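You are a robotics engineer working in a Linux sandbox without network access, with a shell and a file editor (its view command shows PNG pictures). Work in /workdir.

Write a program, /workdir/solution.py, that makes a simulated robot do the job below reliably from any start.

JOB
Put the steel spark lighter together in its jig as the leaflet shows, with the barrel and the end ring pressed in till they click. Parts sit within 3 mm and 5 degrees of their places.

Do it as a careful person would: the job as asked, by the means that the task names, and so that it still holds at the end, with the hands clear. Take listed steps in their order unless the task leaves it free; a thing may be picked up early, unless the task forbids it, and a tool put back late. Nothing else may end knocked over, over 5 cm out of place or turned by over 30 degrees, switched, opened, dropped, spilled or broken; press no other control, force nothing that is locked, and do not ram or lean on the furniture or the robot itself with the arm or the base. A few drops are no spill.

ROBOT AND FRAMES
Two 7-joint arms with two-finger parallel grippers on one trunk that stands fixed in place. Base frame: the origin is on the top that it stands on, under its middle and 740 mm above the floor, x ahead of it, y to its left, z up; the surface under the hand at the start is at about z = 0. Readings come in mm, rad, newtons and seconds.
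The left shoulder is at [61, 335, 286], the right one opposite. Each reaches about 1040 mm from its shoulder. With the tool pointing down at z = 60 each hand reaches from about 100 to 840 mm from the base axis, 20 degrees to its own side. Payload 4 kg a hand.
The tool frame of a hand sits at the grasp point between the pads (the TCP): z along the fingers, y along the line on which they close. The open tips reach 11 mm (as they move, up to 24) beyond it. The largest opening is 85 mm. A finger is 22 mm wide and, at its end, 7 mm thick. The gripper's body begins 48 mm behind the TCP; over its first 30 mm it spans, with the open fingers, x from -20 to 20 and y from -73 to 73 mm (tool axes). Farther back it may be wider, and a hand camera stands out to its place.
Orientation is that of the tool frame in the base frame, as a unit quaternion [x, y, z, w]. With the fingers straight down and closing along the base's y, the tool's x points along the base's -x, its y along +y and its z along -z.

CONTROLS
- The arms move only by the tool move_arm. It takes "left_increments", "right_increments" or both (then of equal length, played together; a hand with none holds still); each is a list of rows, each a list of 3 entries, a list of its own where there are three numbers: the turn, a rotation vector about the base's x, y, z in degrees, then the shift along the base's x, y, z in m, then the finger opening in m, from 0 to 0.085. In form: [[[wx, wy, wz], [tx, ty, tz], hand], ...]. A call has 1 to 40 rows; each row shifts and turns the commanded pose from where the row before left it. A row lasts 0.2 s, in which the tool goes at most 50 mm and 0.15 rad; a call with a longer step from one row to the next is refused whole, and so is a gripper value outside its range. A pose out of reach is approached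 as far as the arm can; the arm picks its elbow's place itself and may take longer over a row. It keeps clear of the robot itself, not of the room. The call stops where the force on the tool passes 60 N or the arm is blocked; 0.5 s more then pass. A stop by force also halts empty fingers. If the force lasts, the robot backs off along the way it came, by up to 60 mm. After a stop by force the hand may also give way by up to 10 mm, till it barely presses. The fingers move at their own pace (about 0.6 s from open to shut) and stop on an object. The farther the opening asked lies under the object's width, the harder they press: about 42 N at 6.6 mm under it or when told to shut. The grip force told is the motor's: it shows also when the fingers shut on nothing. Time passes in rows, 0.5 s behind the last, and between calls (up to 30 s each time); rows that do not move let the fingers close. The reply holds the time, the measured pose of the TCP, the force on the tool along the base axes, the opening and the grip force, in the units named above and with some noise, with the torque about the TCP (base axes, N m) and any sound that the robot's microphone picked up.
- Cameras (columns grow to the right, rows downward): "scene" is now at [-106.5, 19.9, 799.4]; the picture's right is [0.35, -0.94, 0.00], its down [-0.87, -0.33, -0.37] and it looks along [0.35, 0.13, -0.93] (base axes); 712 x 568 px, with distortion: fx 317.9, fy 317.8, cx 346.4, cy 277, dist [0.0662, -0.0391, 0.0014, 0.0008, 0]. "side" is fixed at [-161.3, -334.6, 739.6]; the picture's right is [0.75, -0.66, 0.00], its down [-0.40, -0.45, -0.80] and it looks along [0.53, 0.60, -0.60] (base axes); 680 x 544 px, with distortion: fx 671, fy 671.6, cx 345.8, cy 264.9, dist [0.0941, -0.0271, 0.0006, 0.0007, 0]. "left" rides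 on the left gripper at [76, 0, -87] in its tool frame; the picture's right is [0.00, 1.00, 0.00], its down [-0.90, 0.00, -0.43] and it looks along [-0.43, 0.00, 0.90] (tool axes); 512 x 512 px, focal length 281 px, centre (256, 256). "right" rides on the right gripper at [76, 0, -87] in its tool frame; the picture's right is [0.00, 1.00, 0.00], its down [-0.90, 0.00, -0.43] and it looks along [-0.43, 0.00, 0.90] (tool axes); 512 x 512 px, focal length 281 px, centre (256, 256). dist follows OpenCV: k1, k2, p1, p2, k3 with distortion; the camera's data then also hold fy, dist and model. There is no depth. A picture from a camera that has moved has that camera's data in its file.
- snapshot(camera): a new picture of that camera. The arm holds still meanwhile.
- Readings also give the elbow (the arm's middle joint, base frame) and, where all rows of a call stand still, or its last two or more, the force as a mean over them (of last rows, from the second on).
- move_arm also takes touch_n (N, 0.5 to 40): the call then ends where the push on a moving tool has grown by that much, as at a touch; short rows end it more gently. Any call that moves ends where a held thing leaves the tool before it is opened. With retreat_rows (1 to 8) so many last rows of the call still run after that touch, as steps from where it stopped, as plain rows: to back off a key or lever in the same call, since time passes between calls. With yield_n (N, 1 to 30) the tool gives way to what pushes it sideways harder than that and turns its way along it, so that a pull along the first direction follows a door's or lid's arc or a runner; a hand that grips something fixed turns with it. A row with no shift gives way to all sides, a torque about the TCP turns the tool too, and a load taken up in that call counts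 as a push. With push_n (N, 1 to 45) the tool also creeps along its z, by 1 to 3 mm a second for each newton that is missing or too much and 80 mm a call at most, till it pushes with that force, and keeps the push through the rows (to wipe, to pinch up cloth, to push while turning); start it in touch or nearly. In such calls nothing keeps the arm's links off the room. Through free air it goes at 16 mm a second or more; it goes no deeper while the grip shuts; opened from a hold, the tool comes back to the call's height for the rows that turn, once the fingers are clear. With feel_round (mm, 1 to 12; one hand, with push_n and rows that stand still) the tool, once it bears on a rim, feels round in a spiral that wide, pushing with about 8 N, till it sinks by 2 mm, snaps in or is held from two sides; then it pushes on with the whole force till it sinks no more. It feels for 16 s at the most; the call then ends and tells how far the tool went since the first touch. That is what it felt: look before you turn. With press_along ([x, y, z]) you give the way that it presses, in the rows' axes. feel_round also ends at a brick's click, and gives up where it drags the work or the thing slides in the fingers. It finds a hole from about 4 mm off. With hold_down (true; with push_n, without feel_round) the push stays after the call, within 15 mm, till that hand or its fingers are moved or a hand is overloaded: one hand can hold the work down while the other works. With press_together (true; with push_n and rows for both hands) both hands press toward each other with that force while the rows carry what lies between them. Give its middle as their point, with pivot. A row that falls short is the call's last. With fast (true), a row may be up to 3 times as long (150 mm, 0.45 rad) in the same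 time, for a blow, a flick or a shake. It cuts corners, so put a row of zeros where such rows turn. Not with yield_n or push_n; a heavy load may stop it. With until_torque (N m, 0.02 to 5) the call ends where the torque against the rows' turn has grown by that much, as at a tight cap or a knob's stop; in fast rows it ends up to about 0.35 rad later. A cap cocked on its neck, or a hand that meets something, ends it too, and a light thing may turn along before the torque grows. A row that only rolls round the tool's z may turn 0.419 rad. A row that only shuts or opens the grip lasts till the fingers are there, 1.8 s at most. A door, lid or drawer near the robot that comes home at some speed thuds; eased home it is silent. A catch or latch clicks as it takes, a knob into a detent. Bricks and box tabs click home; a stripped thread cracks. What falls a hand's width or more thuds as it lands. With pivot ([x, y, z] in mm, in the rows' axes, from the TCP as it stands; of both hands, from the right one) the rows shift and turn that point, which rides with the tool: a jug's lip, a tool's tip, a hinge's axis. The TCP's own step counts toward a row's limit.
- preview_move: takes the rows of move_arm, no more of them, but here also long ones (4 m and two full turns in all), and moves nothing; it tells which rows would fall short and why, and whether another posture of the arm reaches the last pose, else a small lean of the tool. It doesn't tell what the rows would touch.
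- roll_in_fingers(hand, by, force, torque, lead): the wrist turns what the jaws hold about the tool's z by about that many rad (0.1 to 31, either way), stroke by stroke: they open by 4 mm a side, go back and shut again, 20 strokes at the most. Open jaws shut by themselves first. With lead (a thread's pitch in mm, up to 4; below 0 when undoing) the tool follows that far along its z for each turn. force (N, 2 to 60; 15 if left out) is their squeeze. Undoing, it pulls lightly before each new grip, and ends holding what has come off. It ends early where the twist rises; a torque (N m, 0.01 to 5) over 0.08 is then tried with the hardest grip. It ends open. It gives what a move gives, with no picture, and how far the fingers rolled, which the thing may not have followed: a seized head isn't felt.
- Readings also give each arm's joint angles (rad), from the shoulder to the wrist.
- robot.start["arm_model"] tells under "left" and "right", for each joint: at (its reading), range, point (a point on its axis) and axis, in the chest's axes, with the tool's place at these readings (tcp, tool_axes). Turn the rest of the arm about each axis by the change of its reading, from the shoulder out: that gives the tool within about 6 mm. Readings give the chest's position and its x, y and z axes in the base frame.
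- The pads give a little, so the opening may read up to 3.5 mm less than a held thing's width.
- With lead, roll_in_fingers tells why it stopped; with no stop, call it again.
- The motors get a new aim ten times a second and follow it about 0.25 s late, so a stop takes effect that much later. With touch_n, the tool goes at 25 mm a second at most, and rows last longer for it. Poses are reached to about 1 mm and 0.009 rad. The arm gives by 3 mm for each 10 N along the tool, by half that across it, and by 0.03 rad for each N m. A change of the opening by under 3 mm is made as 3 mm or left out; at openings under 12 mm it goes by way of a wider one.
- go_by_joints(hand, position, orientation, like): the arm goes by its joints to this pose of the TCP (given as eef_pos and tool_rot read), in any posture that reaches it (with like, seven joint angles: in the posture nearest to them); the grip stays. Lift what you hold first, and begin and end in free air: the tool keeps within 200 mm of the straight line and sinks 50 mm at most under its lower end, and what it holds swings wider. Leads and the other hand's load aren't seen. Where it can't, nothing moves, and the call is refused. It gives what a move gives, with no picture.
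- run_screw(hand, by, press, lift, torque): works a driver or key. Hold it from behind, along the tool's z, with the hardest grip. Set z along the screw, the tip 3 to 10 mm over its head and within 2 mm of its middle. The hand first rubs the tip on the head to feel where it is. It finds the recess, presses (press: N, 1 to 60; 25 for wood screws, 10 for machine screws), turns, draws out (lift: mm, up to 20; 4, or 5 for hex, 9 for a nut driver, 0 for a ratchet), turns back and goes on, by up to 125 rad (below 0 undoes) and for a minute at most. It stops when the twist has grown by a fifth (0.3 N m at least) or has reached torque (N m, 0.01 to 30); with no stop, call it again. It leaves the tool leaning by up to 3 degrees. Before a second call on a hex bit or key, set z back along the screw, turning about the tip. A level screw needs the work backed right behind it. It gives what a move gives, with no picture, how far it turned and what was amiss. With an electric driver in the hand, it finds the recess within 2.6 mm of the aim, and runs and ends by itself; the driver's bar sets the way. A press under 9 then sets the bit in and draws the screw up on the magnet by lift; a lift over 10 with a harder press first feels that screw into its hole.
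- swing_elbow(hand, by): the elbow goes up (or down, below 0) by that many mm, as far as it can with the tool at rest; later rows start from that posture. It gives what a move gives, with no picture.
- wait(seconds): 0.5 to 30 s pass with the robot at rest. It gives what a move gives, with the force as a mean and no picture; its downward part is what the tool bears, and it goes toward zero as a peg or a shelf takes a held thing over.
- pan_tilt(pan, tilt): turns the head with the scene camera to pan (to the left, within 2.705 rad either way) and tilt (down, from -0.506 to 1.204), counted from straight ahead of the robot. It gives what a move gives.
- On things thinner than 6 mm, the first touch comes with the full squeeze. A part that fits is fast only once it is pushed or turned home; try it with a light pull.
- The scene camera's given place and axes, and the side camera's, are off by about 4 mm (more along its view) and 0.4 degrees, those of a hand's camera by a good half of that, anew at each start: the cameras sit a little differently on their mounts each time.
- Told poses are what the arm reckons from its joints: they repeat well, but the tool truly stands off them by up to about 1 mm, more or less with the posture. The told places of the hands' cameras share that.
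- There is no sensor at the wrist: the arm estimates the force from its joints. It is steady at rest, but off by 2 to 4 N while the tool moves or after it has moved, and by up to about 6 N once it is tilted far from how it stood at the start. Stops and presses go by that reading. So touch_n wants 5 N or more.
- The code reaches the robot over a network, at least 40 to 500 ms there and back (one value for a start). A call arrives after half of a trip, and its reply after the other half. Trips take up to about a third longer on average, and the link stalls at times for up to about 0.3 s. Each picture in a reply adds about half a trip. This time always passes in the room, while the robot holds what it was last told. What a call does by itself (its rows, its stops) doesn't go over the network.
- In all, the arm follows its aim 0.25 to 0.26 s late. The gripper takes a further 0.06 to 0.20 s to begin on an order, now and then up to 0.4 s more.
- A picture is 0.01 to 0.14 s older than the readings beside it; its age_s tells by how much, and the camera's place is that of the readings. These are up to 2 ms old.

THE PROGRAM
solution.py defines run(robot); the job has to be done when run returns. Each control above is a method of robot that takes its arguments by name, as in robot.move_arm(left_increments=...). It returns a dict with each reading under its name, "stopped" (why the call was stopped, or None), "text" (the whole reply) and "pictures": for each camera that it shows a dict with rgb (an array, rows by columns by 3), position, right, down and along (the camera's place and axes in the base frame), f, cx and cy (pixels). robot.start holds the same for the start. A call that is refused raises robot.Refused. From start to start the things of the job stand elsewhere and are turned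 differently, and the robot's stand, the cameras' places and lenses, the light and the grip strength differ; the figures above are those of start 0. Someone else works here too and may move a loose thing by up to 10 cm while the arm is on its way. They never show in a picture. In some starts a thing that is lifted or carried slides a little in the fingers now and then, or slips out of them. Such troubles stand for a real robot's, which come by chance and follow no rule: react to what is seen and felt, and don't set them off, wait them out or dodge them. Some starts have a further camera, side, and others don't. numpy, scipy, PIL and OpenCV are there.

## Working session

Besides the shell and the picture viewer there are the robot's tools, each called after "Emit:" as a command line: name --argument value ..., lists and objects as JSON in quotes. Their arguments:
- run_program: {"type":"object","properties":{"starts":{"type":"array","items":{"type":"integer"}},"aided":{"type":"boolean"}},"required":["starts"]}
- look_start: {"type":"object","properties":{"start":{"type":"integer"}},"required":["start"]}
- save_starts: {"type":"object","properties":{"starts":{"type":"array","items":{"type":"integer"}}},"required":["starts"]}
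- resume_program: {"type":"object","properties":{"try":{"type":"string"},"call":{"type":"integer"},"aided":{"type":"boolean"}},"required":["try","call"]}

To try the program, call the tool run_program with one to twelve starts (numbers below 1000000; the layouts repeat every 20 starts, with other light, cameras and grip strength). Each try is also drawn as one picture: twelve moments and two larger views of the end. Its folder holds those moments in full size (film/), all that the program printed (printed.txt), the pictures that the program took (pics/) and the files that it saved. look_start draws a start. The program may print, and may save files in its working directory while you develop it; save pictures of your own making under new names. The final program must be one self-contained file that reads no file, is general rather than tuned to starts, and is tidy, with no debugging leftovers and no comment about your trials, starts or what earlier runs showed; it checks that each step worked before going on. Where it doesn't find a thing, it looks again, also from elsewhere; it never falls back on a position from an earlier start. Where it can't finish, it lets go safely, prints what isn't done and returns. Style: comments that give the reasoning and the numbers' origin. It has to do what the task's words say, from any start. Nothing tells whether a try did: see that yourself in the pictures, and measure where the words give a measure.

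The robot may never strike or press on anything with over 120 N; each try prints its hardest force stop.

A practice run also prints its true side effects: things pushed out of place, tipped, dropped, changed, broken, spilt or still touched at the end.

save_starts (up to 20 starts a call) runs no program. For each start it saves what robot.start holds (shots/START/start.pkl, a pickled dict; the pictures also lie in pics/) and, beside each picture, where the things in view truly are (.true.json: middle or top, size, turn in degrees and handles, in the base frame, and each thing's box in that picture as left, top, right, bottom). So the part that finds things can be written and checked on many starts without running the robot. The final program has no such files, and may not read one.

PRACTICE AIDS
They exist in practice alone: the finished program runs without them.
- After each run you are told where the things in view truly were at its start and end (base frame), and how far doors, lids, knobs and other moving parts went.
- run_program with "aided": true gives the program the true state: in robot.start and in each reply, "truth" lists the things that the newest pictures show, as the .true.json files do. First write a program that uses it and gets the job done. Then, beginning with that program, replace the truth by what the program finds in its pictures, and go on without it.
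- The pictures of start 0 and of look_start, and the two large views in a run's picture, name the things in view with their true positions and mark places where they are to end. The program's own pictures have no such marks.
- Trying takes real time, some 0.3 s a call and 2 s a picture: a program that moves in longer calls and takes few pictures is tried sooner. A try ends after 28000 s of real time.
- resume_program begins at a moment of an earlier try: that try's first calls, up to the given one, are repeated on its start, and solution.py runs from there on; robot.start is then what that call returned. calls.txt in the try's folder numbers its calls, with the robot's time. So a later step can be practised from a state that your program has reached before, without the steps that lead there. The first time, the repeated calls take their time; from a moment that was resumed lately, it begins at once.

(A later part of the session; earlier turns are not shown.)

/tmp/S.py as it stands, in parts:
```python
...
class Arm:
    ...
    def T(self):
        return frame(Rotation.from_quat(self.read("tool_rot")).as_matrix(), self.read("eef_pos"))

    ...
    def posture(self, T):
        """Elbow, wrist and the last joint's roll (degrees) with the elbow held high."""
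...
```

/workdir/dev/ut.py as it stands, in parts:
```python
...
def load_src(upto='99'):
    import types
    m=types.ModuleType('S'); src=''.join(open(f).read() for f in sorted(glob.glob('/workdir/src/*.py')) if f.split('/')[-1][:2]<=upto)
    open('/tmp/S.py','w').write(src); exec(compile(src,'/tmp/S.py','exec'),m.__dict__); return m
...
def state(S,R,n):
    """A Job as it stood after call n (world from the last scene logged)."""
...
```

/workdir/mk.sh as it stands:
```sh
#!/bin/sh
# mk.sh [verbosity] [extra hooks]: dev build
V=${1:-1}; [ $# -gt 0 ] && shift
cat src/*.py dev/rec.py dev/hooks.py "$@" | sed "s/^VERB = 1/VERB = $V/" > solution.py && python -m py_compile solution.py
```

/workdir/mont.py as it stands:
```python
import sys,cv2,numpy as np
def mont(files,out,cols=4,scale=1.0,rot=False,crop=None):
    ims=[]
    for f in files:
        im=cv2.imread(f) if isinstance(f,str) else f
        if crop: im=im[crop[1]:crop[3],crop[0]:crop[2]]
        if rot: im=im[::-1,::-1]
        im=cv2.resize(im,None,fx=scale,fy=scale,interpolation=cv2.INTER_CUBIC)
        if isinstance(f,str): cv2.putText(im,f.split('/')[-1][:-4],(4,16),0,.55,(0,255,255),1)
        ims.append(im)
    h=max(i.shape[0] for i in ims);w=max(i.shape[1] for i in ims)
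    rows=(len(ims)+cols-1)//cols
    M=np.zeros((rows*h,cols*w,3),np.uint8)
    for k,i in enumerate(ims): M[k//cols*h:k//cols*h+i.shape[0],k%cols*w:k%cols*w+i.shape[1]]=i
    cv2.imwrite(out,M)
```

```bash
cd /workdir && export OMP_NUM_THREADS=1; grep -v "sight" runs/019_start81/printed.txt | cut -c1-160 | head -32; grep -v "sight" runs/019_start87/printed.txt | cut -c1-160 | head -36; cat > t19.py <<'E'
from dev.ut import *
S=load_src(); R=Run(S,sys.argv[1]); lo,hi=int(sys.argv[2]),int(sys.argv[3]); J=state(S,R,max(lo,40))
for e in R.L:
    if e[0]=='call' and lo<=e[1]<=hi and e[2]!='snapshot':
        rep=e[4]; s=e[3].get('hand') or ('left' if 'left_increments' in e[3] else 'right')
        if len(sys.argv)>4 and s[0]!=sys.argv[4]: continue
        J.readings.update(rep); a=J.arms[s=='right']
        print(e[1],e[2][:5],s[0],len(e[3].get(s+'_increments',[])) or int(e[3].get('by',0)),np.round(rep[s+'_eef_pos']),a.T[:3,2],np.degrees(rep[s+'_joint angles']).round(0),'elb',np.round(rep[s+'_elbow']),'model',a.posture(a.T)[0].round(0),[l[:70] for l in rep['text'].split('\n') if 'reach' in l or 'stopped' in l] or '')
E
python t19.py 019_start87 230 346 l | sed 's/\. / /g; s/  */ /g'
```

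```text
#30 t81 survey 2 missing []
#35 t100 inspect grip right [207. 188.  11.] tilt 90 e[-0.7  1.  -1. ]/90
#41 t126  pick right cost 7.2 lean 25 pitch 65 gap 65.5
#53 t152  gate ('jig', 92) True h 86.9 F [ 2.8 -0.3  4.2] looks 1
   #58 t=163 ['right hand out of reach, approached as far as the arm can: row 17 (row 17: joint 6, 7 at its end (1 is at the ']
   #59 t=164 ['right hand out of reach, approached as far as the arm can: row 1']
#67 t185 inspect barrel left [416. 117.  82.] tilt 0 e[-1.2 -0.8  0.2]/0
#73 t198  pick left cost 0.0 lean 0 pitch 0 gap 18.8
#87 t229  gate ('grip', 5) True h -70.8 F [0.9 0.4 5.5] looks 1
#99 t248  press barrel ['heard: snap']
#104 t260 inspect electrode left [417. 177.  54.] tilt 0 e[-0.7 -0.7  0. ]/1
#110 t274  pick left cost 0.7 lean 0 pitch 0 gap 13.9
#122 t295  gate ('barrel', 142) True h 135.5 F [1.8 0.4 0. ] looks 1
#129 t304  gate ('barrel', 66) True h 65.5 F [ 1.3 -1.6  0.6] looks 2
#134 t317  bore electrode True 0.072
#139 t330 inspect crystal right [486.  70.   9.] tilt 0 e[ 0.2  1.8 -0.3]/0
#145 t345  pick right cost 0.9 lean 0 pitch 0 gap 13.9
#156 t364  gate ('barrel', 142) True h 136.3 F [0.6 0.2 2.1] looks 2
#161 t376  bore crystal True 0.878
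#165 t382 inspect slug right [ 375. -242.   18.] tilt 0 e[0.8 2.1 0.3]/0
#172 t402  pick left cost 0.5 lean 0 pitch 0 gap 13.9
#184 t421  gate ('barrel', 142) True h 137.5 F [1.6 0.4 0.3] looks 2
#189 t433  bore slug True 0.000
#193 t440 inspect plunger left [379. -55.  38.] tilt 0 e[-1.  -0.6  1.1]/0
#199 t452  pick left cost 0.0 lean 0 pitch 0 gap 10.7
#212 t488  gate ('barrel', 142) True h 124.5 F [ 0.9 -0.4 12.1] looks 2
Setback with the plunger: the plunger isn't home after pressing.
#232 t544 survey 2 missing []
Setback with the plunger: the plunger isn't home after pressing.
#253 t599 survey 2 missing []
Setback with the plunger: the plunger isn't home after pressing.
#273 t651 survey 2 missing []
#31 t87 survey 2 missing []
#36 t102 inspect grip left [250. 336.  24.] tilt 0 e[-1.3  0.8  0.9]/0
#43 t122  pick right cost 2.3 lean 0 pitch 0 gap 24.0
#53 t142  gate ('jig', 92) True h 86.7 F [2.1 0.5 0.9] looks 1
#62 t159 inspect barrel left [315. 219.  83.] tilt 0 e[-1.8  1.3  1.1]/0
#68 t173  pick left cost 0.1 lean 0 pitch 0 gap 18.9
#83 t204  gate ('grip', 5) True h -70.7 F [-1.4  1.5  2. ] looks 1
#95 t223  press barrel ['heard: snap']
#100 t234 inspect electrode left [316. 279.  55.] tilt 1 e[-1.8  0.9  1.1]/1
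#106 t247  pick left cost 1.5 lean 1 pitch 0 gap 13.9
#116 t265  gate ('barrel', 142) True h 135.0 F [-1.7  0.   1. ] looks 1
#120 t272  gate ('barrel', 66) False h 73.4 F [-0.9  0.2 -0.4] looks 1
#127 t279  gate ('barrel', 66) True h 62.7 F [-1.3  1.8 -0.3] looks 2
#132 t292  bore electrode True 0.071
#137 t303 inspect crystal right [161.  46.  20.] tilt 0 e[-0.1 -1.1 -0.4]/0
#143 t315  pick right cost 1.0 lean 10 pitch 10 gap 13.9
   #145 t=334 ['stopped in row 6 (left hand): the arm was blocked (forearm on something outside); the commanded pose is now th']
Setback with the crystal: on its way the arm was stopped in row 6 (left hand): the arm was blocked (forearm on something outside); the commanded pose is now the
#152 t354 survey 2 missing []
#167 t397  gate ('barrel', 142) True h 136.4 F [ 0.2 -1.   0.6] looks 2
#172 t425  bore crystal True 0.519
#177 t434 inspect slug right [357.   8.  17.] tilt 0 e[-0.1 -1.1 -0.8]/0
#183 t448  pick right cost 0.6 lean 0 pitch 0 gap 13.6
#195 t466  gate ('barrel', 142) True h 138.0 F [1.4 0.4 1. ] looks 2
#200 t478  bore slug True 0.000
#204 t486 inspect plunger right [401. 116.  15.] tilt 71 e[-0.8 -0.3 -0.4]/70
#210 t504  pick right cost 7.1 lean 9 pitch 80 gap 10.9
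#226 t534  gate ('barrel', 142) True h 125.1 F [ 2.2 -1.  15.6] looks 2
Setback with the plunger: the plunger isn't home after pressing.
#250 t587 survey 2 missing []
Setback with the plunger: the plunger doesn't show in its place.
#264 t639 survey 2 missing []
Setback with the plunger: the plunger doesn't show in its place.
#279 t695 survey 2 missing []
Setback with the plunger: 495.35333890173376 is not a number from -400 to 400.
#291 t735 survey 2 missing []
231 move_ l 15 [341 530 335.] [-0 -0 -1.] [-12 5 27 97 -2 79 38.] elb [ 96 343 705.] model [ 90 351 705.] 
233 move_ l 18 [266 245 260.] [ 0 -0.71 -0.71] [-10 3 25 133 -38 77 -35.] elb [ 86 340 706.] model [ 84 345 706.] 
244 move_ l 6 [266 244 290.] [-0 -0.71 -0.71] [ -9 -1 24 129 -36 82 -41.] elb [ 57 336 707.] model [ 61 331 707.] 
247 move_ l 18 [262 269 342.] [-0 0 -1.] [ 13 -14 -3 111 -1 82 -15.] elb [-36 358 695.] model [-35 359 695.] 
251 move_ l 12 [340 531 334.] [-0 -0 -1.] [-6 5 33 97 -3 79 39.] elb [ 98 341 705.] model [ 91 352 705.] 
253 move_ l 35 [139 124 257.] [ 0.71 0 -0.7 ] [ 9 -34 -82 131 14 55 83.] elb [-177 380 630.] model [ 40 301 706.] 
254 swing l 75 [140 124 257.] [ 0.71 -0 -0.71] [ -8 -9 -122 131 36 68 47.] elb [-14 334 700.] model [ 41 301 706.] 
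257 move_ l 7 [139 123 297.] [ 0.71 -0 -0.71] [ -3 -2 -122 126 38 80 46.] elb [ 40 344 706.] model [ 60 331 707.] 
260 move_ l 33 [262 269 342.] [ 0.01 -0.01 -1 ] [ -64 38 -129 111 28 94 -69.] elb [155 565 622.] model [-38 359 695.] 
261 swing l 72 [262 269 342.] [ 0 -0 -1.] [-117 17 -144 111 10 83 -29.] elb [ -9 426 690.] model [-37 359 695.] 
265 move_ l 12 [340 531 335.] [-0 -0 -1.] [-97 23 -86 95 23 84 9.] elb [ 30 489 674.] model [ 90 352 705.] 
266 swing l 31 [340 530 335.] [-0 -0 -1.] [-83 10 -55 95 8 80 27.] elb [ 60 399 701.] model [ 90 351 705.] 
268 move_ l 35 [139 124 255.] [ 0.71 -0 -0.71] [-10 -76 -50 131 -31 68 152.] elb [-345 266 382.] model [ 40 300 705.] 
269 swing l 323 [140 124 256.] [ 0.71 -0 -0.71] [ 4 -15 -104 131 32 64 54.] elb [-54 351 690.] model [ 40 300 705.] 
272 move_ l 7 [140 123 295.] [ 0.71 -0 -0.71] [ 16 -6 -99 126 36 77 50.] elb [ 16 356 704.] model [ 59 329 707.] 
275 move_ l 33 [260 269 343.] [ 0 -0 -1.] [ -58 42 -131 111 30 98 -76.] elb [193 573 603.] model [-39 360 694.] 
276 swing l 91 [259 269 343.] [-0 -0 -1.] [-116 17 -144 111 10 83 -30.] elb [ -9 430 689.] model [-38 360 694.] 
280 move_ l 12 [339 531 334.] [ 0 0 -1.] [-97 24 -87 95 24 84 8.] elb [ 27 492 673.] model [ 88 350 706.] 
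281 swing l 32 [339 531 335.] [ 0 0 -1.] [-88 11 -61 95 10 79 25.] elb [ 54 407 700.] model [ 88 350 706.] 
283 move_ l 34 [139 121 257.] [ 0.71 0 -0.71] [ -50 -100 -6 132 -41 109 -159.] elb [-211 17 210.] model [ 39 299 705.] 
285 move_ l 7 [138 122 298.] [ 0.71 0 -0.71] [ -50 -94 -6 127 -40 108 -158.] elb [-213 11 254.] model [ 59 329 707.] 
288 move_ l 29 [261 267 343.] [ 0 -0.01 -1 ] [ -2 -14 -13 111 -3 82 -10.] elb [-45 332 693.] model [-37 359 695.] 
292 move_ l 12 [340 531 335.] [ 0 0 -1.] [-19 5 19 97 -2 79 38.] elb [ 93 347 705.] model [ 90 351 705.] 
294 move_ l 35 [139 121 258.] [ 0.71 0 -0.71] [ 6 -46 -74 130 0 54 102.] elb [-244 371 574.] model [ 39 299 705.] 
295 swing l 131 [140 121 258.] [ 0.71 -0 -0.71] [ -10 -9 -124 131 36 69 47.] elb [-12 332 701.] model [ 40 300 705.] 
298 move_ l 7 [139 121 298.] [ 0.71 -0 -0.71] [ -6 -2 -124 126 38 80 46.] elb [ 39 343 706.] model [ 59 329 707.] 
301 move_ l 34 [261 270 343.] [ 0 0 -1.] [ -73 32 -129 111 25 91 -60.] elb [110 545 644.] model [-38 359 694.] 
302 swing l 50 [261 270 343.] [ 0 0 -1.] [-116 17 -143 111 10 83 -30.] elb [ -7 429 689.] model [-37 359 695.] 
306 move_ l 12 [340 531 334.] [ 0 -0 -1.] [-97 24 -87 95 24 84 8.] elb [ 29 494 672.] model [ 90 352 705.] 
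307 swing l 33 [340 530 334.] [ 0 -0 -1.] [-83 10 -55 95 8 79 27.] elb [ 61 398 701.] model [ 90 351 705.] 
309 move_ l 35 [139 124 258.] [ 0.71 -0 -0.7 ] [ -8 -74 -52 131 -29 66 149.] elb [-343 278 397.] model [ 40 301 706.] 
310 swing l 308 [139 124 258.] [ 0.71 -0 -0.71] [ -12 -8 -126 131 37 69 46.] elb [ -6 331 702.] model [ 41 302 706.] 
313 move_ l 7 [139 124 297.] [ 0.71 -0 -0.71] [ -8 -1 -127 126 38 80 46.] elb [ 42 343 706.] model [ 60 330 707.] 
316 move_ l 29 [262 269 343.] [ 0 0 -1.] [ -74 32 -129 110 24 91 -60.] elb [107 542 647.] model [-37 360 695.] 
317 swing l 47 [261 268 343.] [ 0 0 -1.] [-113 17 -142 111 11 83 -31.] elb [ -3 436 688.] model [-36 360 695.] 
321 move_ l 12 [340 531 334.] [ 0 -0 -1.] [-97 27 -90 95 27 86 5.] elb [ 26 510 665.] model [ 90 351 705.] 
322 swing l 40 [340 531 335.] [ 0 -0 -1.] [-86 11 -59 95 10 80 25.] elb [ 57 405 700.] model [ 90 351 705.] 
324 move_ l 35 [139 122 258.] [ 0.71 -0 -0.71] [ -8 -73 -52 131 -29 66 148.] elb [-341 279 401.] model [ 40 301 706.] 
325 swing l 304 [140 122 258.] [ 0.71 0 -0.71] [ -14 -8 -128 131 37 69 45.] elb [ -6 329 702.] model [ 40 300 705.] 
328 move_ l 7 [139 121 298.] [ 0.71 -0 -0.71] [ -10 -2 -129 126 38 80 46.] elb [ 41 342 706.] model [ 60 329 707.] 
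331 move_ l 29 [262 267 343.] [ 0.01 -0 -1 ] [ -75 31 -129 111 24 90 -58.] elb [102 540 649.] model [-37 360 695.] 
332 swing l 45 [262 267 343.] [ 0 -0 -1.] [-119 16 -145 111 9 83 -28.] elb [-10 421 691.] model [-36 360 695.] 
336 move_ l 12 [340 530 334.] [-0 0 -1.] [-96 21 -83 95 21 83 11.] elb [ 34 475 680.] model [ 90 351 705.] 
337 swing l 25 [340 530 334.] [-0 0 -1.] [-83 10 -55 95 8 79 26.] elb [ 60 398 701.] model [ 90 351 705.] 
339 move_ l 35 [139 124 258.] [ 0.71 0 -0.71] [-10 -76 -50 131 -31 68 151.] elb [-344 268 386.] model [ 41 302 706.] 
340 swing l 319 [139 123 258.] [ 0.71 -0 -0.71] [ -10 -9 -123 131 36 69 47.] elb [-12 333 701.] model [ 40 301 706.] 
343 move_ l 7 [138 123 297.] [ 0.71 -0 -0.71] [ -5 -2 -123 126 38 80 46.] elb [ 40 344 706.] model [ 60 330 707.] 
345 move_ l 34 [278 428 407.] [ 0.2 0.01 -0.98] [-102 43 -141 103 35 102 9.] elb [-15 606 595.] model [-50 262 687.] ['stopped in row 28 (left hand): the arm was blocked (forearm on somethi']
```

View /workdir/runs/019_start87/film.png

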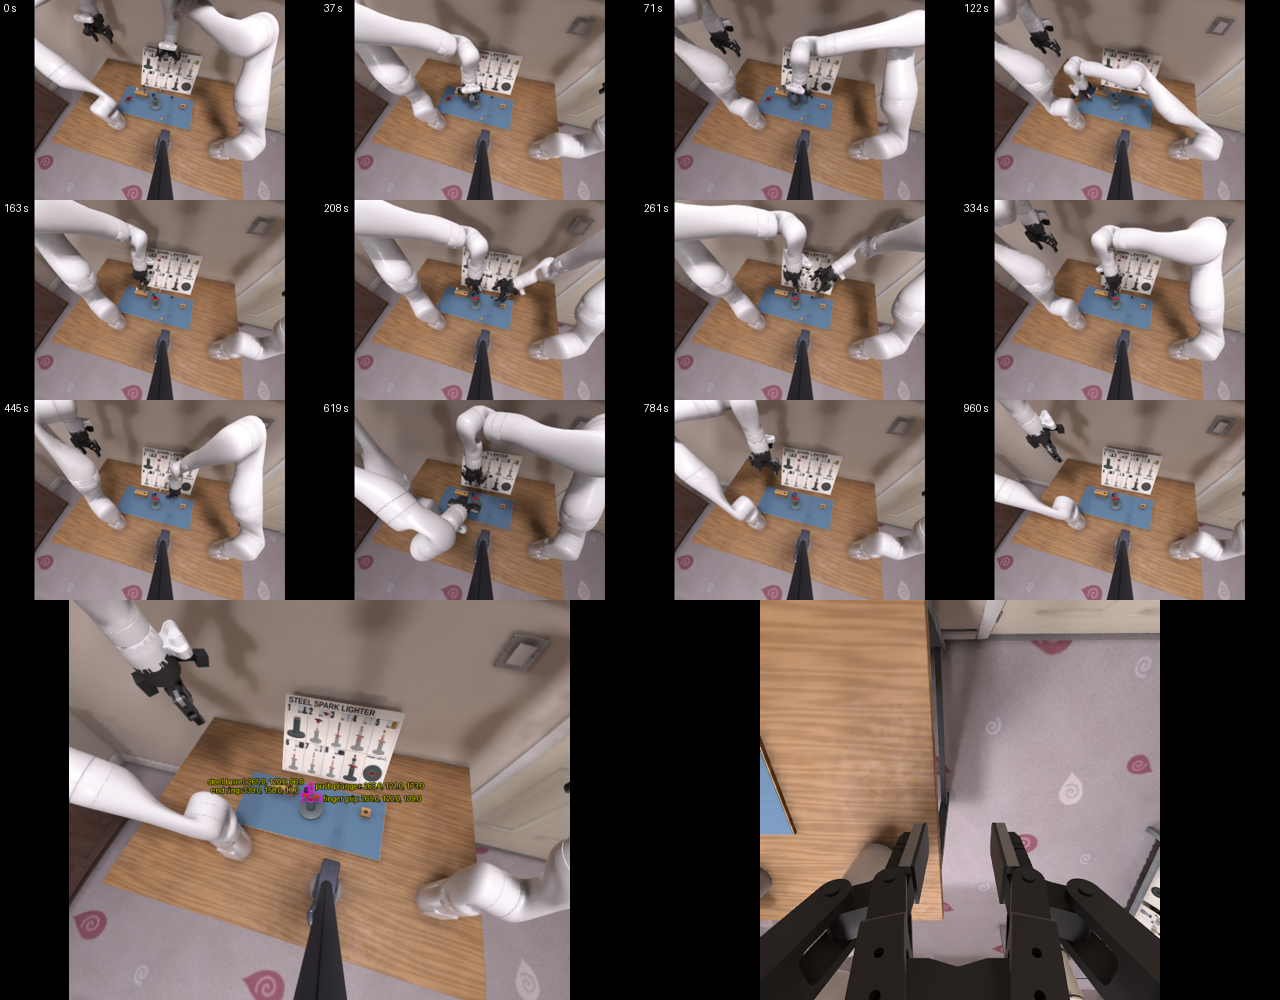

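```bash
cd /workdir && export OMP_NUM_THREADS=1; python t19.py 019_start87 124 175 l | sed 's/\. / /g; s/  */ /g'; python - <<'E'
import pickle
L=pickle.load(open('/workdir/runs/019_start87/log.pkl','rb'))
for e in L:
    if e[0]=='call' and e[1] in (145,345): print(e[4]['text'][:900]); print(e[3]['left_increments'][:7])
E
ls runs/019_start87/film runs/019_start87/pics | head -30; python t19.py 019_start81 53 66 r | sed 's/\. / /g; s/  */ /g'
```

```text
124 move_ l 5 [265 120 200.] [ 0.02 -0.02 -1 ] [ 35 6 -12 123 1 50 -2.] elb [ 98 311 704.] model [ 89 301 705.] 
125 move_ l 9 [265 120 194.] [ 0.02 -0.02 -1 ] [ 35 6 -12 123 2 49 -3.] elb [101 308 704.] model [ 92 298 705.] 
128 move_ l 3 [265 120 194.] [ 0.02 -0.02 -1 ] [ 35 6 -12 123 2 49 -3.] elb [101 308 704.] model [ 92 297 705.] 
129 move_ l 8 [265 120 228.] [ 0.02 -0.02 -1 ] [ 34 3 -12 119 1 56 -2.] elb [ 81 322 706.] model [ 74 315 706.] 
131 move_ l 7 [210 175 215.] [ 0 -0 -1.] [ 33 -6 -11 130 -1 55 1.] elb [ 28 358 704.] model [ 31 360 705.] 
133 move_ l 14 [340 530 336.] [ 0 -0 -1.] [-2 5 38 97 -3 79 40.] elb [ 98 338 705.] model [ 89 351 705.] 
145 move_ l 34 [335 527 371.] [-0.01 -0.01 -1 ] [-1 4 37 92 -2 86 39.] elb [ 90 337 706.] model [ 83 347 706.] ['stopped in row 6 (left hand): the arm was blocked (forearm on somethin']
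146 move_ l 1 [335 527 371.] [-0.01 -0.01 -1 ] [-1 4 37 92 -2 86 39.] elb [ 90 337 706.] model [ 84 347 706.] 
149 move_ l 12 [261 269 343.] [-0.01 -0 -1 ] [ 16 -14 -0 111 -0 83 -16.] elb [-34 363 695.] model [-35 359 695.] 
153 move_ l 12 [339 530 335.] [-0 0 -1.] [-3 5 36 97 -3 79 39.] elb [ 98 339 705.] model [ 90 351 705.] 
155 move_ l 30 [204 59 211.] [ 0.4 0.41 -0.82] [ 61 28 -36 108 36 83 21.] elb [158 166 661.] model [ 68 167 674.] 
170 move_ l 30 [339 528 335.] [-0.01 -0 -1 ] [28 8 74 98 -8 80 47.] elb [125 307 701.] model [ 89 351 705.] 
clock: 334.2
left_eef_pos: [335.3, 527.3, 371.0]
left_tool_rot: [1.0, -0.001, -0.003, 0.004]
left_force: [-2.2, 1.3, -1.0]
left_wrist_torque: [0.03, -0.24, -0.01]
left_finger_gap: 84.8
left_finger_force: 0.2
left_joint angles: [-0.024, 0.063, 0.654, 1.6, -0.04, 1.504, 0.684]
left_elbow: [89.9, 337.0, 706.0]
right_eef_pos: [265.5, 121.8, 219.0]
right_tool_rot: [0.861, 0.501, -0.075, 0.045]
right_force: [-0.4, -0.2, -0.3]
right_wrist_torque: [-0.04, -0.15, 0.04]
right_finger_gap: 13.9
right_finger_force: 34.8
right_joint angles: [0.977, 0.663, -0.293, 1.243, 0.152, 1.433, -0.208]
right_elbow: [209.0, -119.1, 618.0]
left joints allow a turn about the tool's z of: [2.269, -3.665]
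the left forearm leant on something, up to 54 N
chest position: [0.1, -0.1, 285.7]
chest axes: [[1.0, 0.0, 0.0], [0.0, 1.0, 0.0], [0.0, 0.0, 1.0]]
head pan, tilt: [0.271, 1.068]
hardest press of base, trunk or arm s
[[[0.0, 0.0, 0.0], [0.0, 0.0, 0.005645161290322562], 0.085], [[0.0, 0.0, 0.0], [0.0, 0.0, 0.011290322580645181], 0.085], [[0.0, 0.0, 0.0], [0.0, 0.0, 0.016129032258064512], 0.085], [[0.0, 0.0, 0.0], [0.0, 0.0, 0.011290322580645181], 0.085], [[0.0, 0.0, 0.0], [0.0, 0.0, 0.005645161290322562], 0.085], [[0.46540379406279536, -0.44568184295611885, -2.472420579494922], [-0.008640671612055712, -0.009726274080701501, 0.00016392464355300263], 0.085], [[0.9890500462666825, -0.8320961666702226, -4.943785456364572], [-0.016717213951339262, -0.019452548161403117, 0.0003278492871059484], 0.085]]
clock: 955.0
left_eef_pos: [278.5, 427.9, 407.3]
left_tool_rot: [0.923, -0.372, 0.092, -0.04]
left_force: [-1.9, 0.2, -0.8]
left_wrist_torque: [0.1, -0.16, -0.11]
left_finger_gap: 84.8
left_finger_force: 0.1
left_joint angles: [-1.777, 0.754, -2.454, 1.789, 0.611, 1.775, 0.164]
left_elbow: [-14.9, 606.0, 595.0]
right_eef_pos: [265.2, 121.6, 292.1]
right_tool_rot: [1.0, 0.0, 0.001, 0.0]
right_force: [-0.8, 1.4, -1.7]
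right_wrist_torque: [-0.14, -0.21, -0.19]
right_finger_gap: 36.4
right_finger_force: 0.1
right_joint angles: [0.859, 0.508, -0.483, 1.292, 0.234, 1.396, -1.33]
right_elbow: [197.1, -181.0, 654.9]
left joints allow a turn about the tool's z of: [3.316, -4.189]
the left forearm leant on something, up to 52 N
chest position: [0.1, -0.1, 285.7]
chest axes: [[1.0, 0.0, 0.0], [0.0, 1.0, 0.0], [0.0, 0.0, 1.0]]
head pan, tilt: [0.271, 1.068]
hardest press of base, trunk or arm so far
[[[7.288311614681385e-08, 1.1374985942981687e-15, -1.4196303201458747e-18], [0.0, 0.0, 0.010243902439024396], 0.085], [[1.4576623228692667e-07, -1.5639759164563256e-15, -6.432686829471158e-19], [0.0, 0.0, 0.020487804878048792], 0.085], [[2.0823747469881974e-07, -1.3805182473817004e-15, 7.796130615748702e-19], [0.0, 0.0, 0.029268292682926814], 0.085], [[2.0823747469620273e-07, 2.4584548576709626e-15, 1.6896315353469523e-18], [0.0, 0.0, 0.029268292682926814], 0.085], [[1.4576623228382065e-07, -1.5639759164563256e-15, -3.749279114063831e-18], [0.0, 0.0, 0.020487804878048792], 0.085], [[7.288311614632484e-08, 4.790801707090224e-16, 3.8823720683154746e-18], [0.0, 0.0, 0.010243902439024396], 0.085], [[-1.76469980207713, 0.6293930429883263, 1.7853549338684989], [0.0028048804780876537, 0.00566902390438247, 0.002699191877906685], 0.085]]
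runs/019_start87/film:
00_0s.png
01_37s.png
02_71s.png
03_122s.png
04_163s.png
05_208s.png
06_261s.png
07_334s.png
08_445s.png
09_619s.png
10_784s.png
11_960s.png

runs/019_start87/pics:
000_left.json
000_left.png
000_right.json
000_right.png
000_scene.json
000_scene.png
000_side.json
000_side.png
009_left.json
009_left.png
012_right.json
012_right.png
016_left.json
016_left.png
018_left.json
53 move_ r 10 [353 20 117.] [ 0.89 -0.02 -0.45] [ 85 48 -4 124 89 66 9.] elb [ 95 -18 566.] model [ 75 -16 566.] 
54 move_ r 3 [352 20 116.] [ 0.89 -0.02 -0.46] [ 84 48 -4 124 88 66 9.] elb [ 96 -19 567.] model [ 75 -18 568.] 
55 move_ r 10 [352 20 169.] [ 0.89 -0.02 -0.46] [ 84 40 -5 124 84 67 18.] elb [ 95 -65 610.] model [ 73 -63 611.] 
58 move_ r 29 [ 345 -299 289.] [ 0.44 -0.01 -0.9 ] [142 -63 30 132 53 118 175.] elb [ 358 -558 476.] model [ -76 -361 683.] ['right hand out of reach, approached as far as the arm can: row 17 (row']
59 swing r 207 [ 344 -300 290.] [ 0.44 -0.01 -0.9 ] [142 -63 30 132 53 117 175.] elb [ 357 -558 478.] model [ -77 -361 683.] ['right hand out of reach, approached as far as the arm can: row 1']
60 move_ r 40 [ 341 -530 334.] [ 0 0.01 -1 ] [ 75 -21 89 98 21 83 11.] elb [ 33 -476 680.] model [ 91 -352 705.] 
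61 move_ r 1 [ 341 -530 334.] [ 0 0.01 -1 ] [ 75 -21 89 98 21 83 11.] elb [ 33 -475 680.] model [ 91 -352 705.] 
62 swing r 25 [ 341 -530 334.] [ 0 0 -1.] [ 79 -10 107 98 10 79 26.] elb [ 60 -400 701.] model [ 91 -352 705.] 
63 go_by r 0 [ 340 -530 335.] [-0 -0 -1.] [ 8 5 49 98 -4 79 41.] elb [ 104 -331 704.] model [ 89 -351 705.] 
```

```bash
cd /workdir && python - <<'E'
import pickle
L=pickle.load(open('/workdir/runs/019_start87/log.pkl','rb'))
for e in L:
    if e[0]=='call' and e[1] in (145,): print(e[4]['text'][780:]); print(e[4].keys())
E
cat > solution.py <<'E'
def run(robot):
    for pan in (1.3, 0.0, -1.3):
        robot.pan_tilt(pan=pan, tilt=0.1)
        robot.snapshot(camera="scene")
E
```

```text
[[1.0, 0.0, 0.0], [0.0, 1.0, 0.0], [0.0, 0.0, 1.0]]
head pan, tilt: [0.271, 1.068]
hardest press of base, trunk or arm so far: 51 N
stops so far: 1
stopped in row 6 (left hand): the arm was blocked (forearm on something outside); the commanded pose is now the measured one
dict_keys(['stopped', 'text', 'clock', 'left_eef_pos', 'left_tool_rot', 'left_force', 'left_wrist_torque', 'left_finger_gap', 'left_finger_force', 'left_joint angles', 'left_elbow', 'right_eef_pos', 'right_tool_rot', 'right_force', 'right_wrist_torque', 'right_finger_gap', 'right_finger_force', 'right_joint angles', 'right_elbow', "left joints allow a turn about the tool's z of", 'the left forearm leant on something, up to 54 N', 'chest position', 'chest axes', 'head pan, tilt', 'hardest press of base, trunk or arm so far', 'stops so far', 'stopped in row 6 (left hand)', 'truth'])
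```

Emit:
run_program --starts '[87,67,81,0,14,90]' --aided true

```text
start 87: the program ran to its end; ended at 6 s after 6 calls; force stops 0; side effects: none; picture: runs/020_start87/film.png
truly, at the start (base frame, mm): finger grip middle [251.0, 335.0, 23.0], turned -35.0 degrees; long electrode middle [317.0, 278.0, 54.0], turned -90.0 degrees; piezo crystal middle [161.0, 47.0, 20.0], turned -103.0 degrees; striker slug middle [357.0, 9.0, 18.0], turned -102.0 degrees; push plunger middle [402.0, 116.0, 15.0], turned 85.0 degrees; steel barrel middle [317.0, 218.0, 82.0], turned -90.0 degrees; end ring middle [339.0, 158.0, 17.0], turned 9.0 degrees; spark lighter leaflet middle [516.0, 82.0, 133.0], turned -89.0 degrees; upright jig middle [265.0, 120.0, 57.0], turned -90.0 degrees; spark lighter board middle [255.0, 120.0, 28.0], turned -90.0 degrees
truly, at the end (base frame, mm): finger grip middle [251.0, 335.0, 23.0], turned -35.0 degrees; long electrode middle [317.0, 278.0, 54.0], turned -90.0 degrees; piezo crystal middle [161.0, 47.0, 20.0], turned -103.0 degrees; striker slug middle [357.0, 9.0, 18.0], turned -102.0 degrees; push plunger middle [402.0, 116.0, 15.0], turned 85.0 degrees; steel barrel middle [317.0, 218.0, 82.0], turned -90.0 degrees; end ring middle [339.0, 158.0, 17.0], turned 9.0 degrees; spark lighter leaflet middle [516.0, 82.0, 133.0], turned -89.0 degrees; upright jig middle [265.0, 120.0, 57.0], turned -90.0 degrees; spark lighter board middle [255.0, 120.0, 28.0], turned -90.0 degrees

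start 67: the program ran to its end; ended at 7 s after 6 calls; force stops 0; side effects: none; picture: runs/020_start67/film.png
truly, at the start (base frame, mm): finger grip middle [251.0, 335.0, 23.0], turned -35.0 degrees; long electrode middle [318.0, 278.0, 54.0], turned -90.0 degrees; piezo crystal middle [161.0, 47.0, 20.0], turned -103.0 degrees; striker slug middle [357.0, 9.0, 18.0], turned -102.0 degrees; push plunger middle [402.0, 116.0, 15.0], turned 85.0 degrees; steel barrel middle [317.0, 218.0, 82.0], turned -90.0 degrees; end ring middle [339.0, 158.0, 17.0], turned 9.0 degrees; spark lighter leaflet middle [516.0, 82.0, 133.0], turned -89.0 degrees; upright jig middle [265.0, 120.0, 57.0], turned -90.0 degrees; spark lighter board middle [255.0, 120.0, 28.0], turned -90.0 degrees
truly, at the end (base frame, mm): finger grip middle [251.0, 335.0, 23.0], turned -35.0 degrees; long electrode middle [318.0, 278.0, 54.0], turned -90.0 degrees; piezo crystal middle [161.0, 47.0, 20.0], turned -103.0 degrees; striker slug middle [357.0, 9.0, 18.0], turned -102.0 degrees; push plunger middle [402.0, 116.0, 15.0], turned 85.0 degrees; steel barrel middle [317.0, 218.0, 82.0], turned -90.0 degrees; end ring middle [339.0, 158.0, 17.0], turned 9.0 degrees; spark lighter leaflet middle [516.0, 82.0, 133.0], turned -89.0 degrees; upright jig middle [265.0, 120.0, 57.0], turned -90.0 degrees; spark lighter board middle [255.0, 120.0, 28.0], turned -90.0 degrees

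start 81: the program ran to its end; ended at 7 s after 6 calls; force stops 0; side effects: none; picture: runs/020_start81/film.png
truly, at the start (base frame, mm): finger grip middle [208.0, 187.0, 12.0], turned 90.0 degrees; long electrode middle [418.0, 178.0, 54.0], turned -90.0 degrees; piezo crystal middle [486.0, 68.0, 9.0], turned -84.0 degrees; striker slug middle [374.0, -244.0, 18.0], turned 158.0 degrees; push plunger middle [380.0, -54.0, 37.0], turned 80.0 degrees; steel barrel middle [417.0, 118.0, 82.0], turned -90.0 degrees; end ring middle [290.0, -167.0, 17.0], turned 58.0 degrees; upright jig middle [365.0, 20.0, 57.0], turned -90.0 degrees; spark lighter leaflet middle [617.0, 28.0, 133.0], turned -89.0 degrees; spark lighter board middle [355.0, 20.0, 28.0], turned -90.0 degrees
truly, at the end (base frame, mm): finger grip middle [208.0, 187.0, 12.0], turned 90.0 degrees; long electrode middle [418.0, 178.0, 54.0], turned -90.0 degrees; piezo crystal middle [486.0, 68.0, 9.0], turned -84.0 degrees; striker slug middle [374.0, -244.0, 18.0], turned 158.0 degrees; push plunger middle [380.0, -54.0, 37.0], turned 80.0 degrees; steel barrel middle [417.0, 118.0, 82.0], turned -90.0 degrees; end ring middle [290.0, -167.0, 17.0], turned 58.0 degrees; upright jig middle [365.0, 20.0, 57.0], turned -90.0 degrees; spark lighter leaflet middle [617.0, 28.0, 133.0], turned -89.0 degrees; spark lighter board middle [355.0, 20.0, 28.0], turned -90.0 degrees; drip dish middle [460.0, -345.0, 758.0], turned -90.0 degrees

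start 0: the program ran to its end; ended at 7 s after 6 calls; force stops 0; side effects: none; picture: runs/020_start0/film.png
truly, at the start (base frame, mm): finger grip middle [256.0, 320.0, 23.0], turned 69.0 degrees; long electrode middle [367.0, 278.0, 54.0], turned -90.0 degrees; piezo crystal middle [212.0, 205.0, 20.0], turned -91.0 degrees; striker slug middle [419.0, 83.0, 18.0], turned 100.0 degrees; push plunger middle [439.0, -81.0, 26.0], turned 89.0 degrees; steel barrel middle [367.0, 218.0, 82.0], turned -90.0 degrees; end ring middle [265.0, 197.0, 17.0], turned -124.0 degrees; upright jig middle [315.0, 120.0, 57.0], turned -90.0 degrees; spark lighter leaflet middle [565.0, 120.0, 133.0], turned -90.0 degrees; spark lighter board middle [305.0, 120.0, 28.0], turned -90.0 degrees
truly, at the end (base frame, mm): finger grip middle [256.0, 320.0, 23.0], turned 69.0 degrees; long electrode middle [367.0, 278.0, 54.0], turned -90.0 degrees; piezo crystal middle [212.0, 205.0, 20.0], turned -91.0 degrees; striker slug middle [419.0, 83.0, 18.0], turned 100.0 degrees; push plunger middle [439.0, -81.0, 26.0], turned 89.0 degrees; steel barrel middle [367.0, 218.0, 82.0], turned -90.0 degrees; end ring middle [265.0, 197.0, 17.0], turned -124.0 degrees; upright jig middle [315.0, 120.0, 57.0], turned -90.0 degrees; spark lighter leaflet middle [565.0, 120.0, 133.0], turned -90.0 degrees; spark lighter board middle [305.0, 120.0, 28.0], turned -90.0 degrees

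start 14: the program ran to its end; ended at 9 s after 6 calls; force stops 0; side effects: none; picture: runs/020_start14/film.png
truly, at the start (base frame, mm): finger grip middle [239.0, -12.0, 23.0], turned 96.0 degrees; long electrode middle [368.0, 278.0, 54.0], turned -90.0 degrees; piezo crystal middle [202.0, 259.0, 20.0], turned 155.0 degrees; striker slug middle [295.0, -136.0, 18.0], turned -97.0 degrees; push plunger middle [379.0, 42.0, 37.0], turned 161.0 degrees; steel barrel middle [367.0, 218.0, 82.0], turned -90.0 degrees; end ring middle [228.0, 176.0, 17.0], turned 28.0 degrees; spark lighter leaflet middle [546.0, 143.0, 133.0], turned -91.0 degrees; upright jig middle [315.0, 120.0, 57.0], turned -90.0 degrees; spark lighter board middle [305.0, 120.0, 28.0], turned -90.0 degrees
truly, at the end (base frame, mm): finger grip middle [239.0, -12.0, 23.0], turned 96.0 degrees; long electrode middle [368.0, 278.0, 54.0], turned -90.0 degrees; piezo crystal middle [202.0, 259.0, 20.0], turned 155.0 degrees; striker slug middle [295.0, -136.0, 18.0], turned -97.0 degrees; push plunger middle [379.0, 42.0, 37.0], turned 161.0 degrees; steel barrel middle [367.0, 218.0, 82.0], turned -90.0 degrees; end ring middle [228.0, 176.0, 17.0], turned 28.0 degrees; spark lighter leaflet middle [546.0, 143.0, 133.0], turned -91.0 degrees; upright jig middle [315.0, 120.0, 57.0], turned -90.0 degrees; spark lighter board middle [305.0, 120.0, 28.0], turned -90.0 degrees; gas stove board middle [505.0, 120.0, 753.0], turned -90.0 degrees

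start 90: the program ran to its end; ended at 7 s after 6 calls; force stops 0; side effects: none; picture: runs/020_start90/film.png
truly, at the start (base frame, mm): finger grip middle [330.0, 115.0, 23.0], turned -5.0 degrees; long electrode middle [418.0, 78.0, 54.0], turned -90.0 degrees; piezo crystal middle [302.0, -4.0, 20.0], turned -138.0 degrees; striker slug middle [495.0, -299.0, 7.0], turned -22.0 degrees; push plunger middle [502.0, -215.0, 13.0], turned -70.0 degrees; steel barrel middle [417.0, 18.0, 82.0], turned -90.0 degrees; end ring middle [226.0, -210.0, 12.0], turned 153.0 degrees; spark lighter leaflet middle [619.0, -96.0, 133.0], turned -90.0 degrees; upright jig middle [365.0, -80.0, 57.0], turned -90.0 degrees; spark lighter board middle [355.0, -80.0, 28.0], turned -90.0 degrees
truly, at the end (base frame, mm): finger grip middle [330.0, 115.0, 23.0], turned -5.0 degrees; long electrode middle [418.0, 78.0, 54.0], turned -90.0 degrees; piezo crystal middle [302.0, -4.0, 20.0], turned -138.0 degrees; striker slug middle [495.0, -299.0, 7.0], turned -22.0 degrees; push plunger middle [502.0, -215.0, 13.0], turned -70.0 degrees; steel barrel middle [417.0, 18.0, 82.0], turned -90.0 degrees; end ring middle [226.0, -210.0, 12.0], turned 153.0 degrees; spark lighter leaflet middle [619.0, -96.0, 133.0], turned -90.0 degrees; upright jig middle [365.0, -80.0, 57.0], turned -90.0 degrees; spark lighter board middle [355.0, -80.0, 28.0], turned -90.0 degrees; gas stove board middle [555.0, -80.0, 753.0], turned -90.0 degrees
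```

```bash
cd /workdir && ./mk.sh 1; python - <<'E'
import glob,cv2
from mont import mont
ims=[]
for s in (87,67,81,0,14,90):
    for f in sorted(glob.glob(f'runs/020_start{s}/pics/*scene.png'))[1:]:
        im=cv2.resize(cv2.imread(f),(356,284)); cv2.putText(im,str(s),(3,15),0,.5,(0,255,255),1); ims.append(im)
mont(ims[:9],'a.png',3); mont(ims[9:],'b.png',3)
E
```

```text
(no output)
```

View /workdir/a.png

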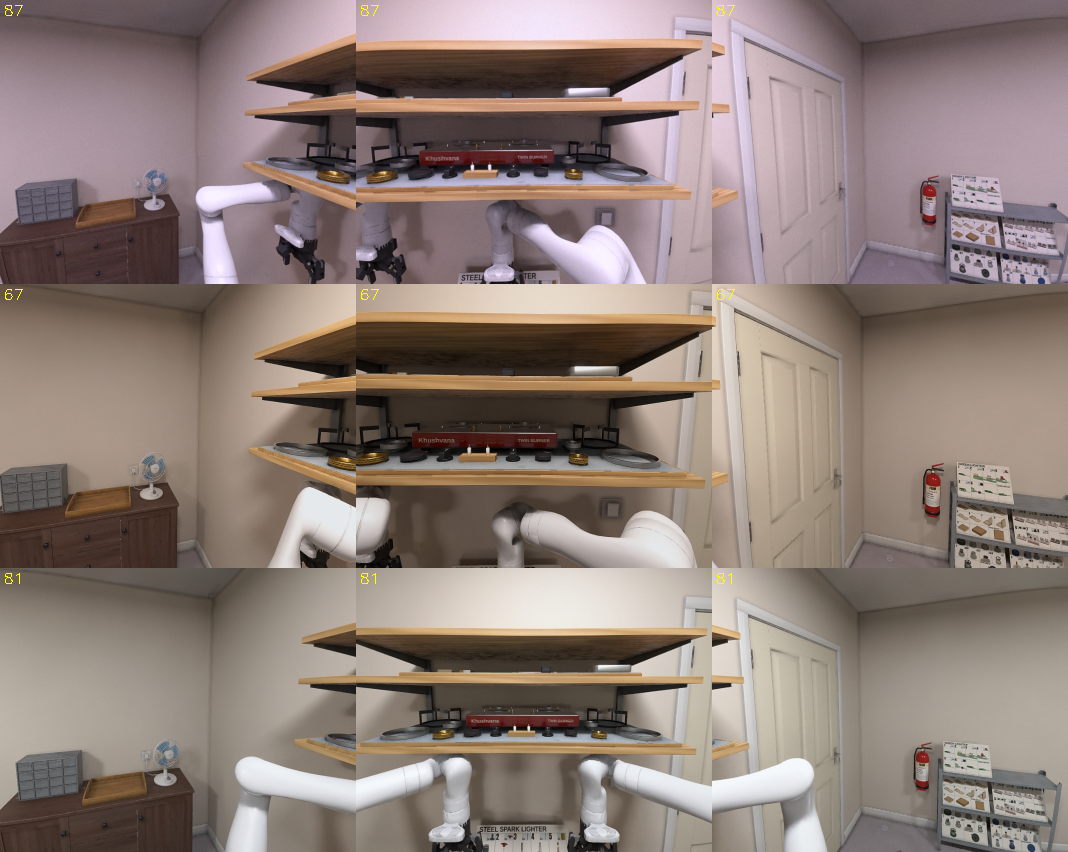

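View /workdir/b.png

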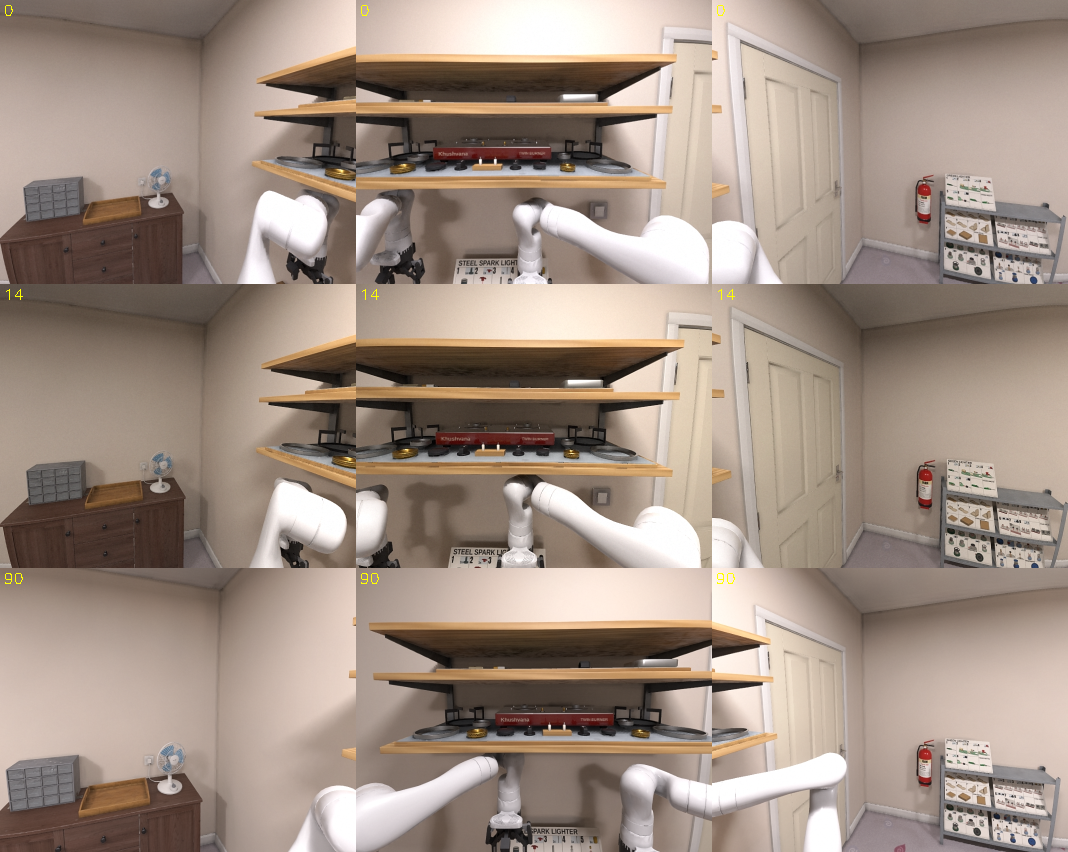

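```bash
cd /workdir && python - <<'E'
import glob,cv2,json
from mont import mont
ims=[]
for s,k in ((81,2),(90,2),(87,1),(87,2)):
    f=sorted(glob.glob(f'runs/020_start{s}/pics/*scene.png'))[k]; im=cv2.imread(f); ims.append(im); d=json.load(open(f[:-4]+'.json')); print(f,{k:d[k] for k in('position','along','f')})
mont(ims,'a.png',2)
E
cat runs/020_start14/pics/*true.json 2>/dev/null | head -0; ls runs/020_start14/pics
```

```text
runs/020_start81/pics/004_scene.png {'position': [-66.7, 0.1, 890.7], 'along': [0.9951, 0.001, -0.099], 'f': 335.4}
runs/020_start90/pics/004_scene.png {'position': [-66.7, 0.1, 890.7], 'along': [0.9952, 0.0007, -0.0982], 'f': 340.4}
runs/020_start87/pics/002_scene.png {'position': [-135.2, 89.9, 890.6], 'along': [0.2645, 0.9593, -0.0993], 'f': 318.7}
runs/020_start87/pics/004_scene.png {'position': [-66.7, -0.1, 890.6], 'along': [0.9951, -0.0006, -0.0994], 'f': 318.7}
000_left.json
000_left.png
000_right.json
000_right.png
000_scene.json
000_scene.png
000_side.json
000_side.png
002_scene.json
002_scene.png
004_scene.json
004_scene.png
006_scene.json
006_scene.png
```

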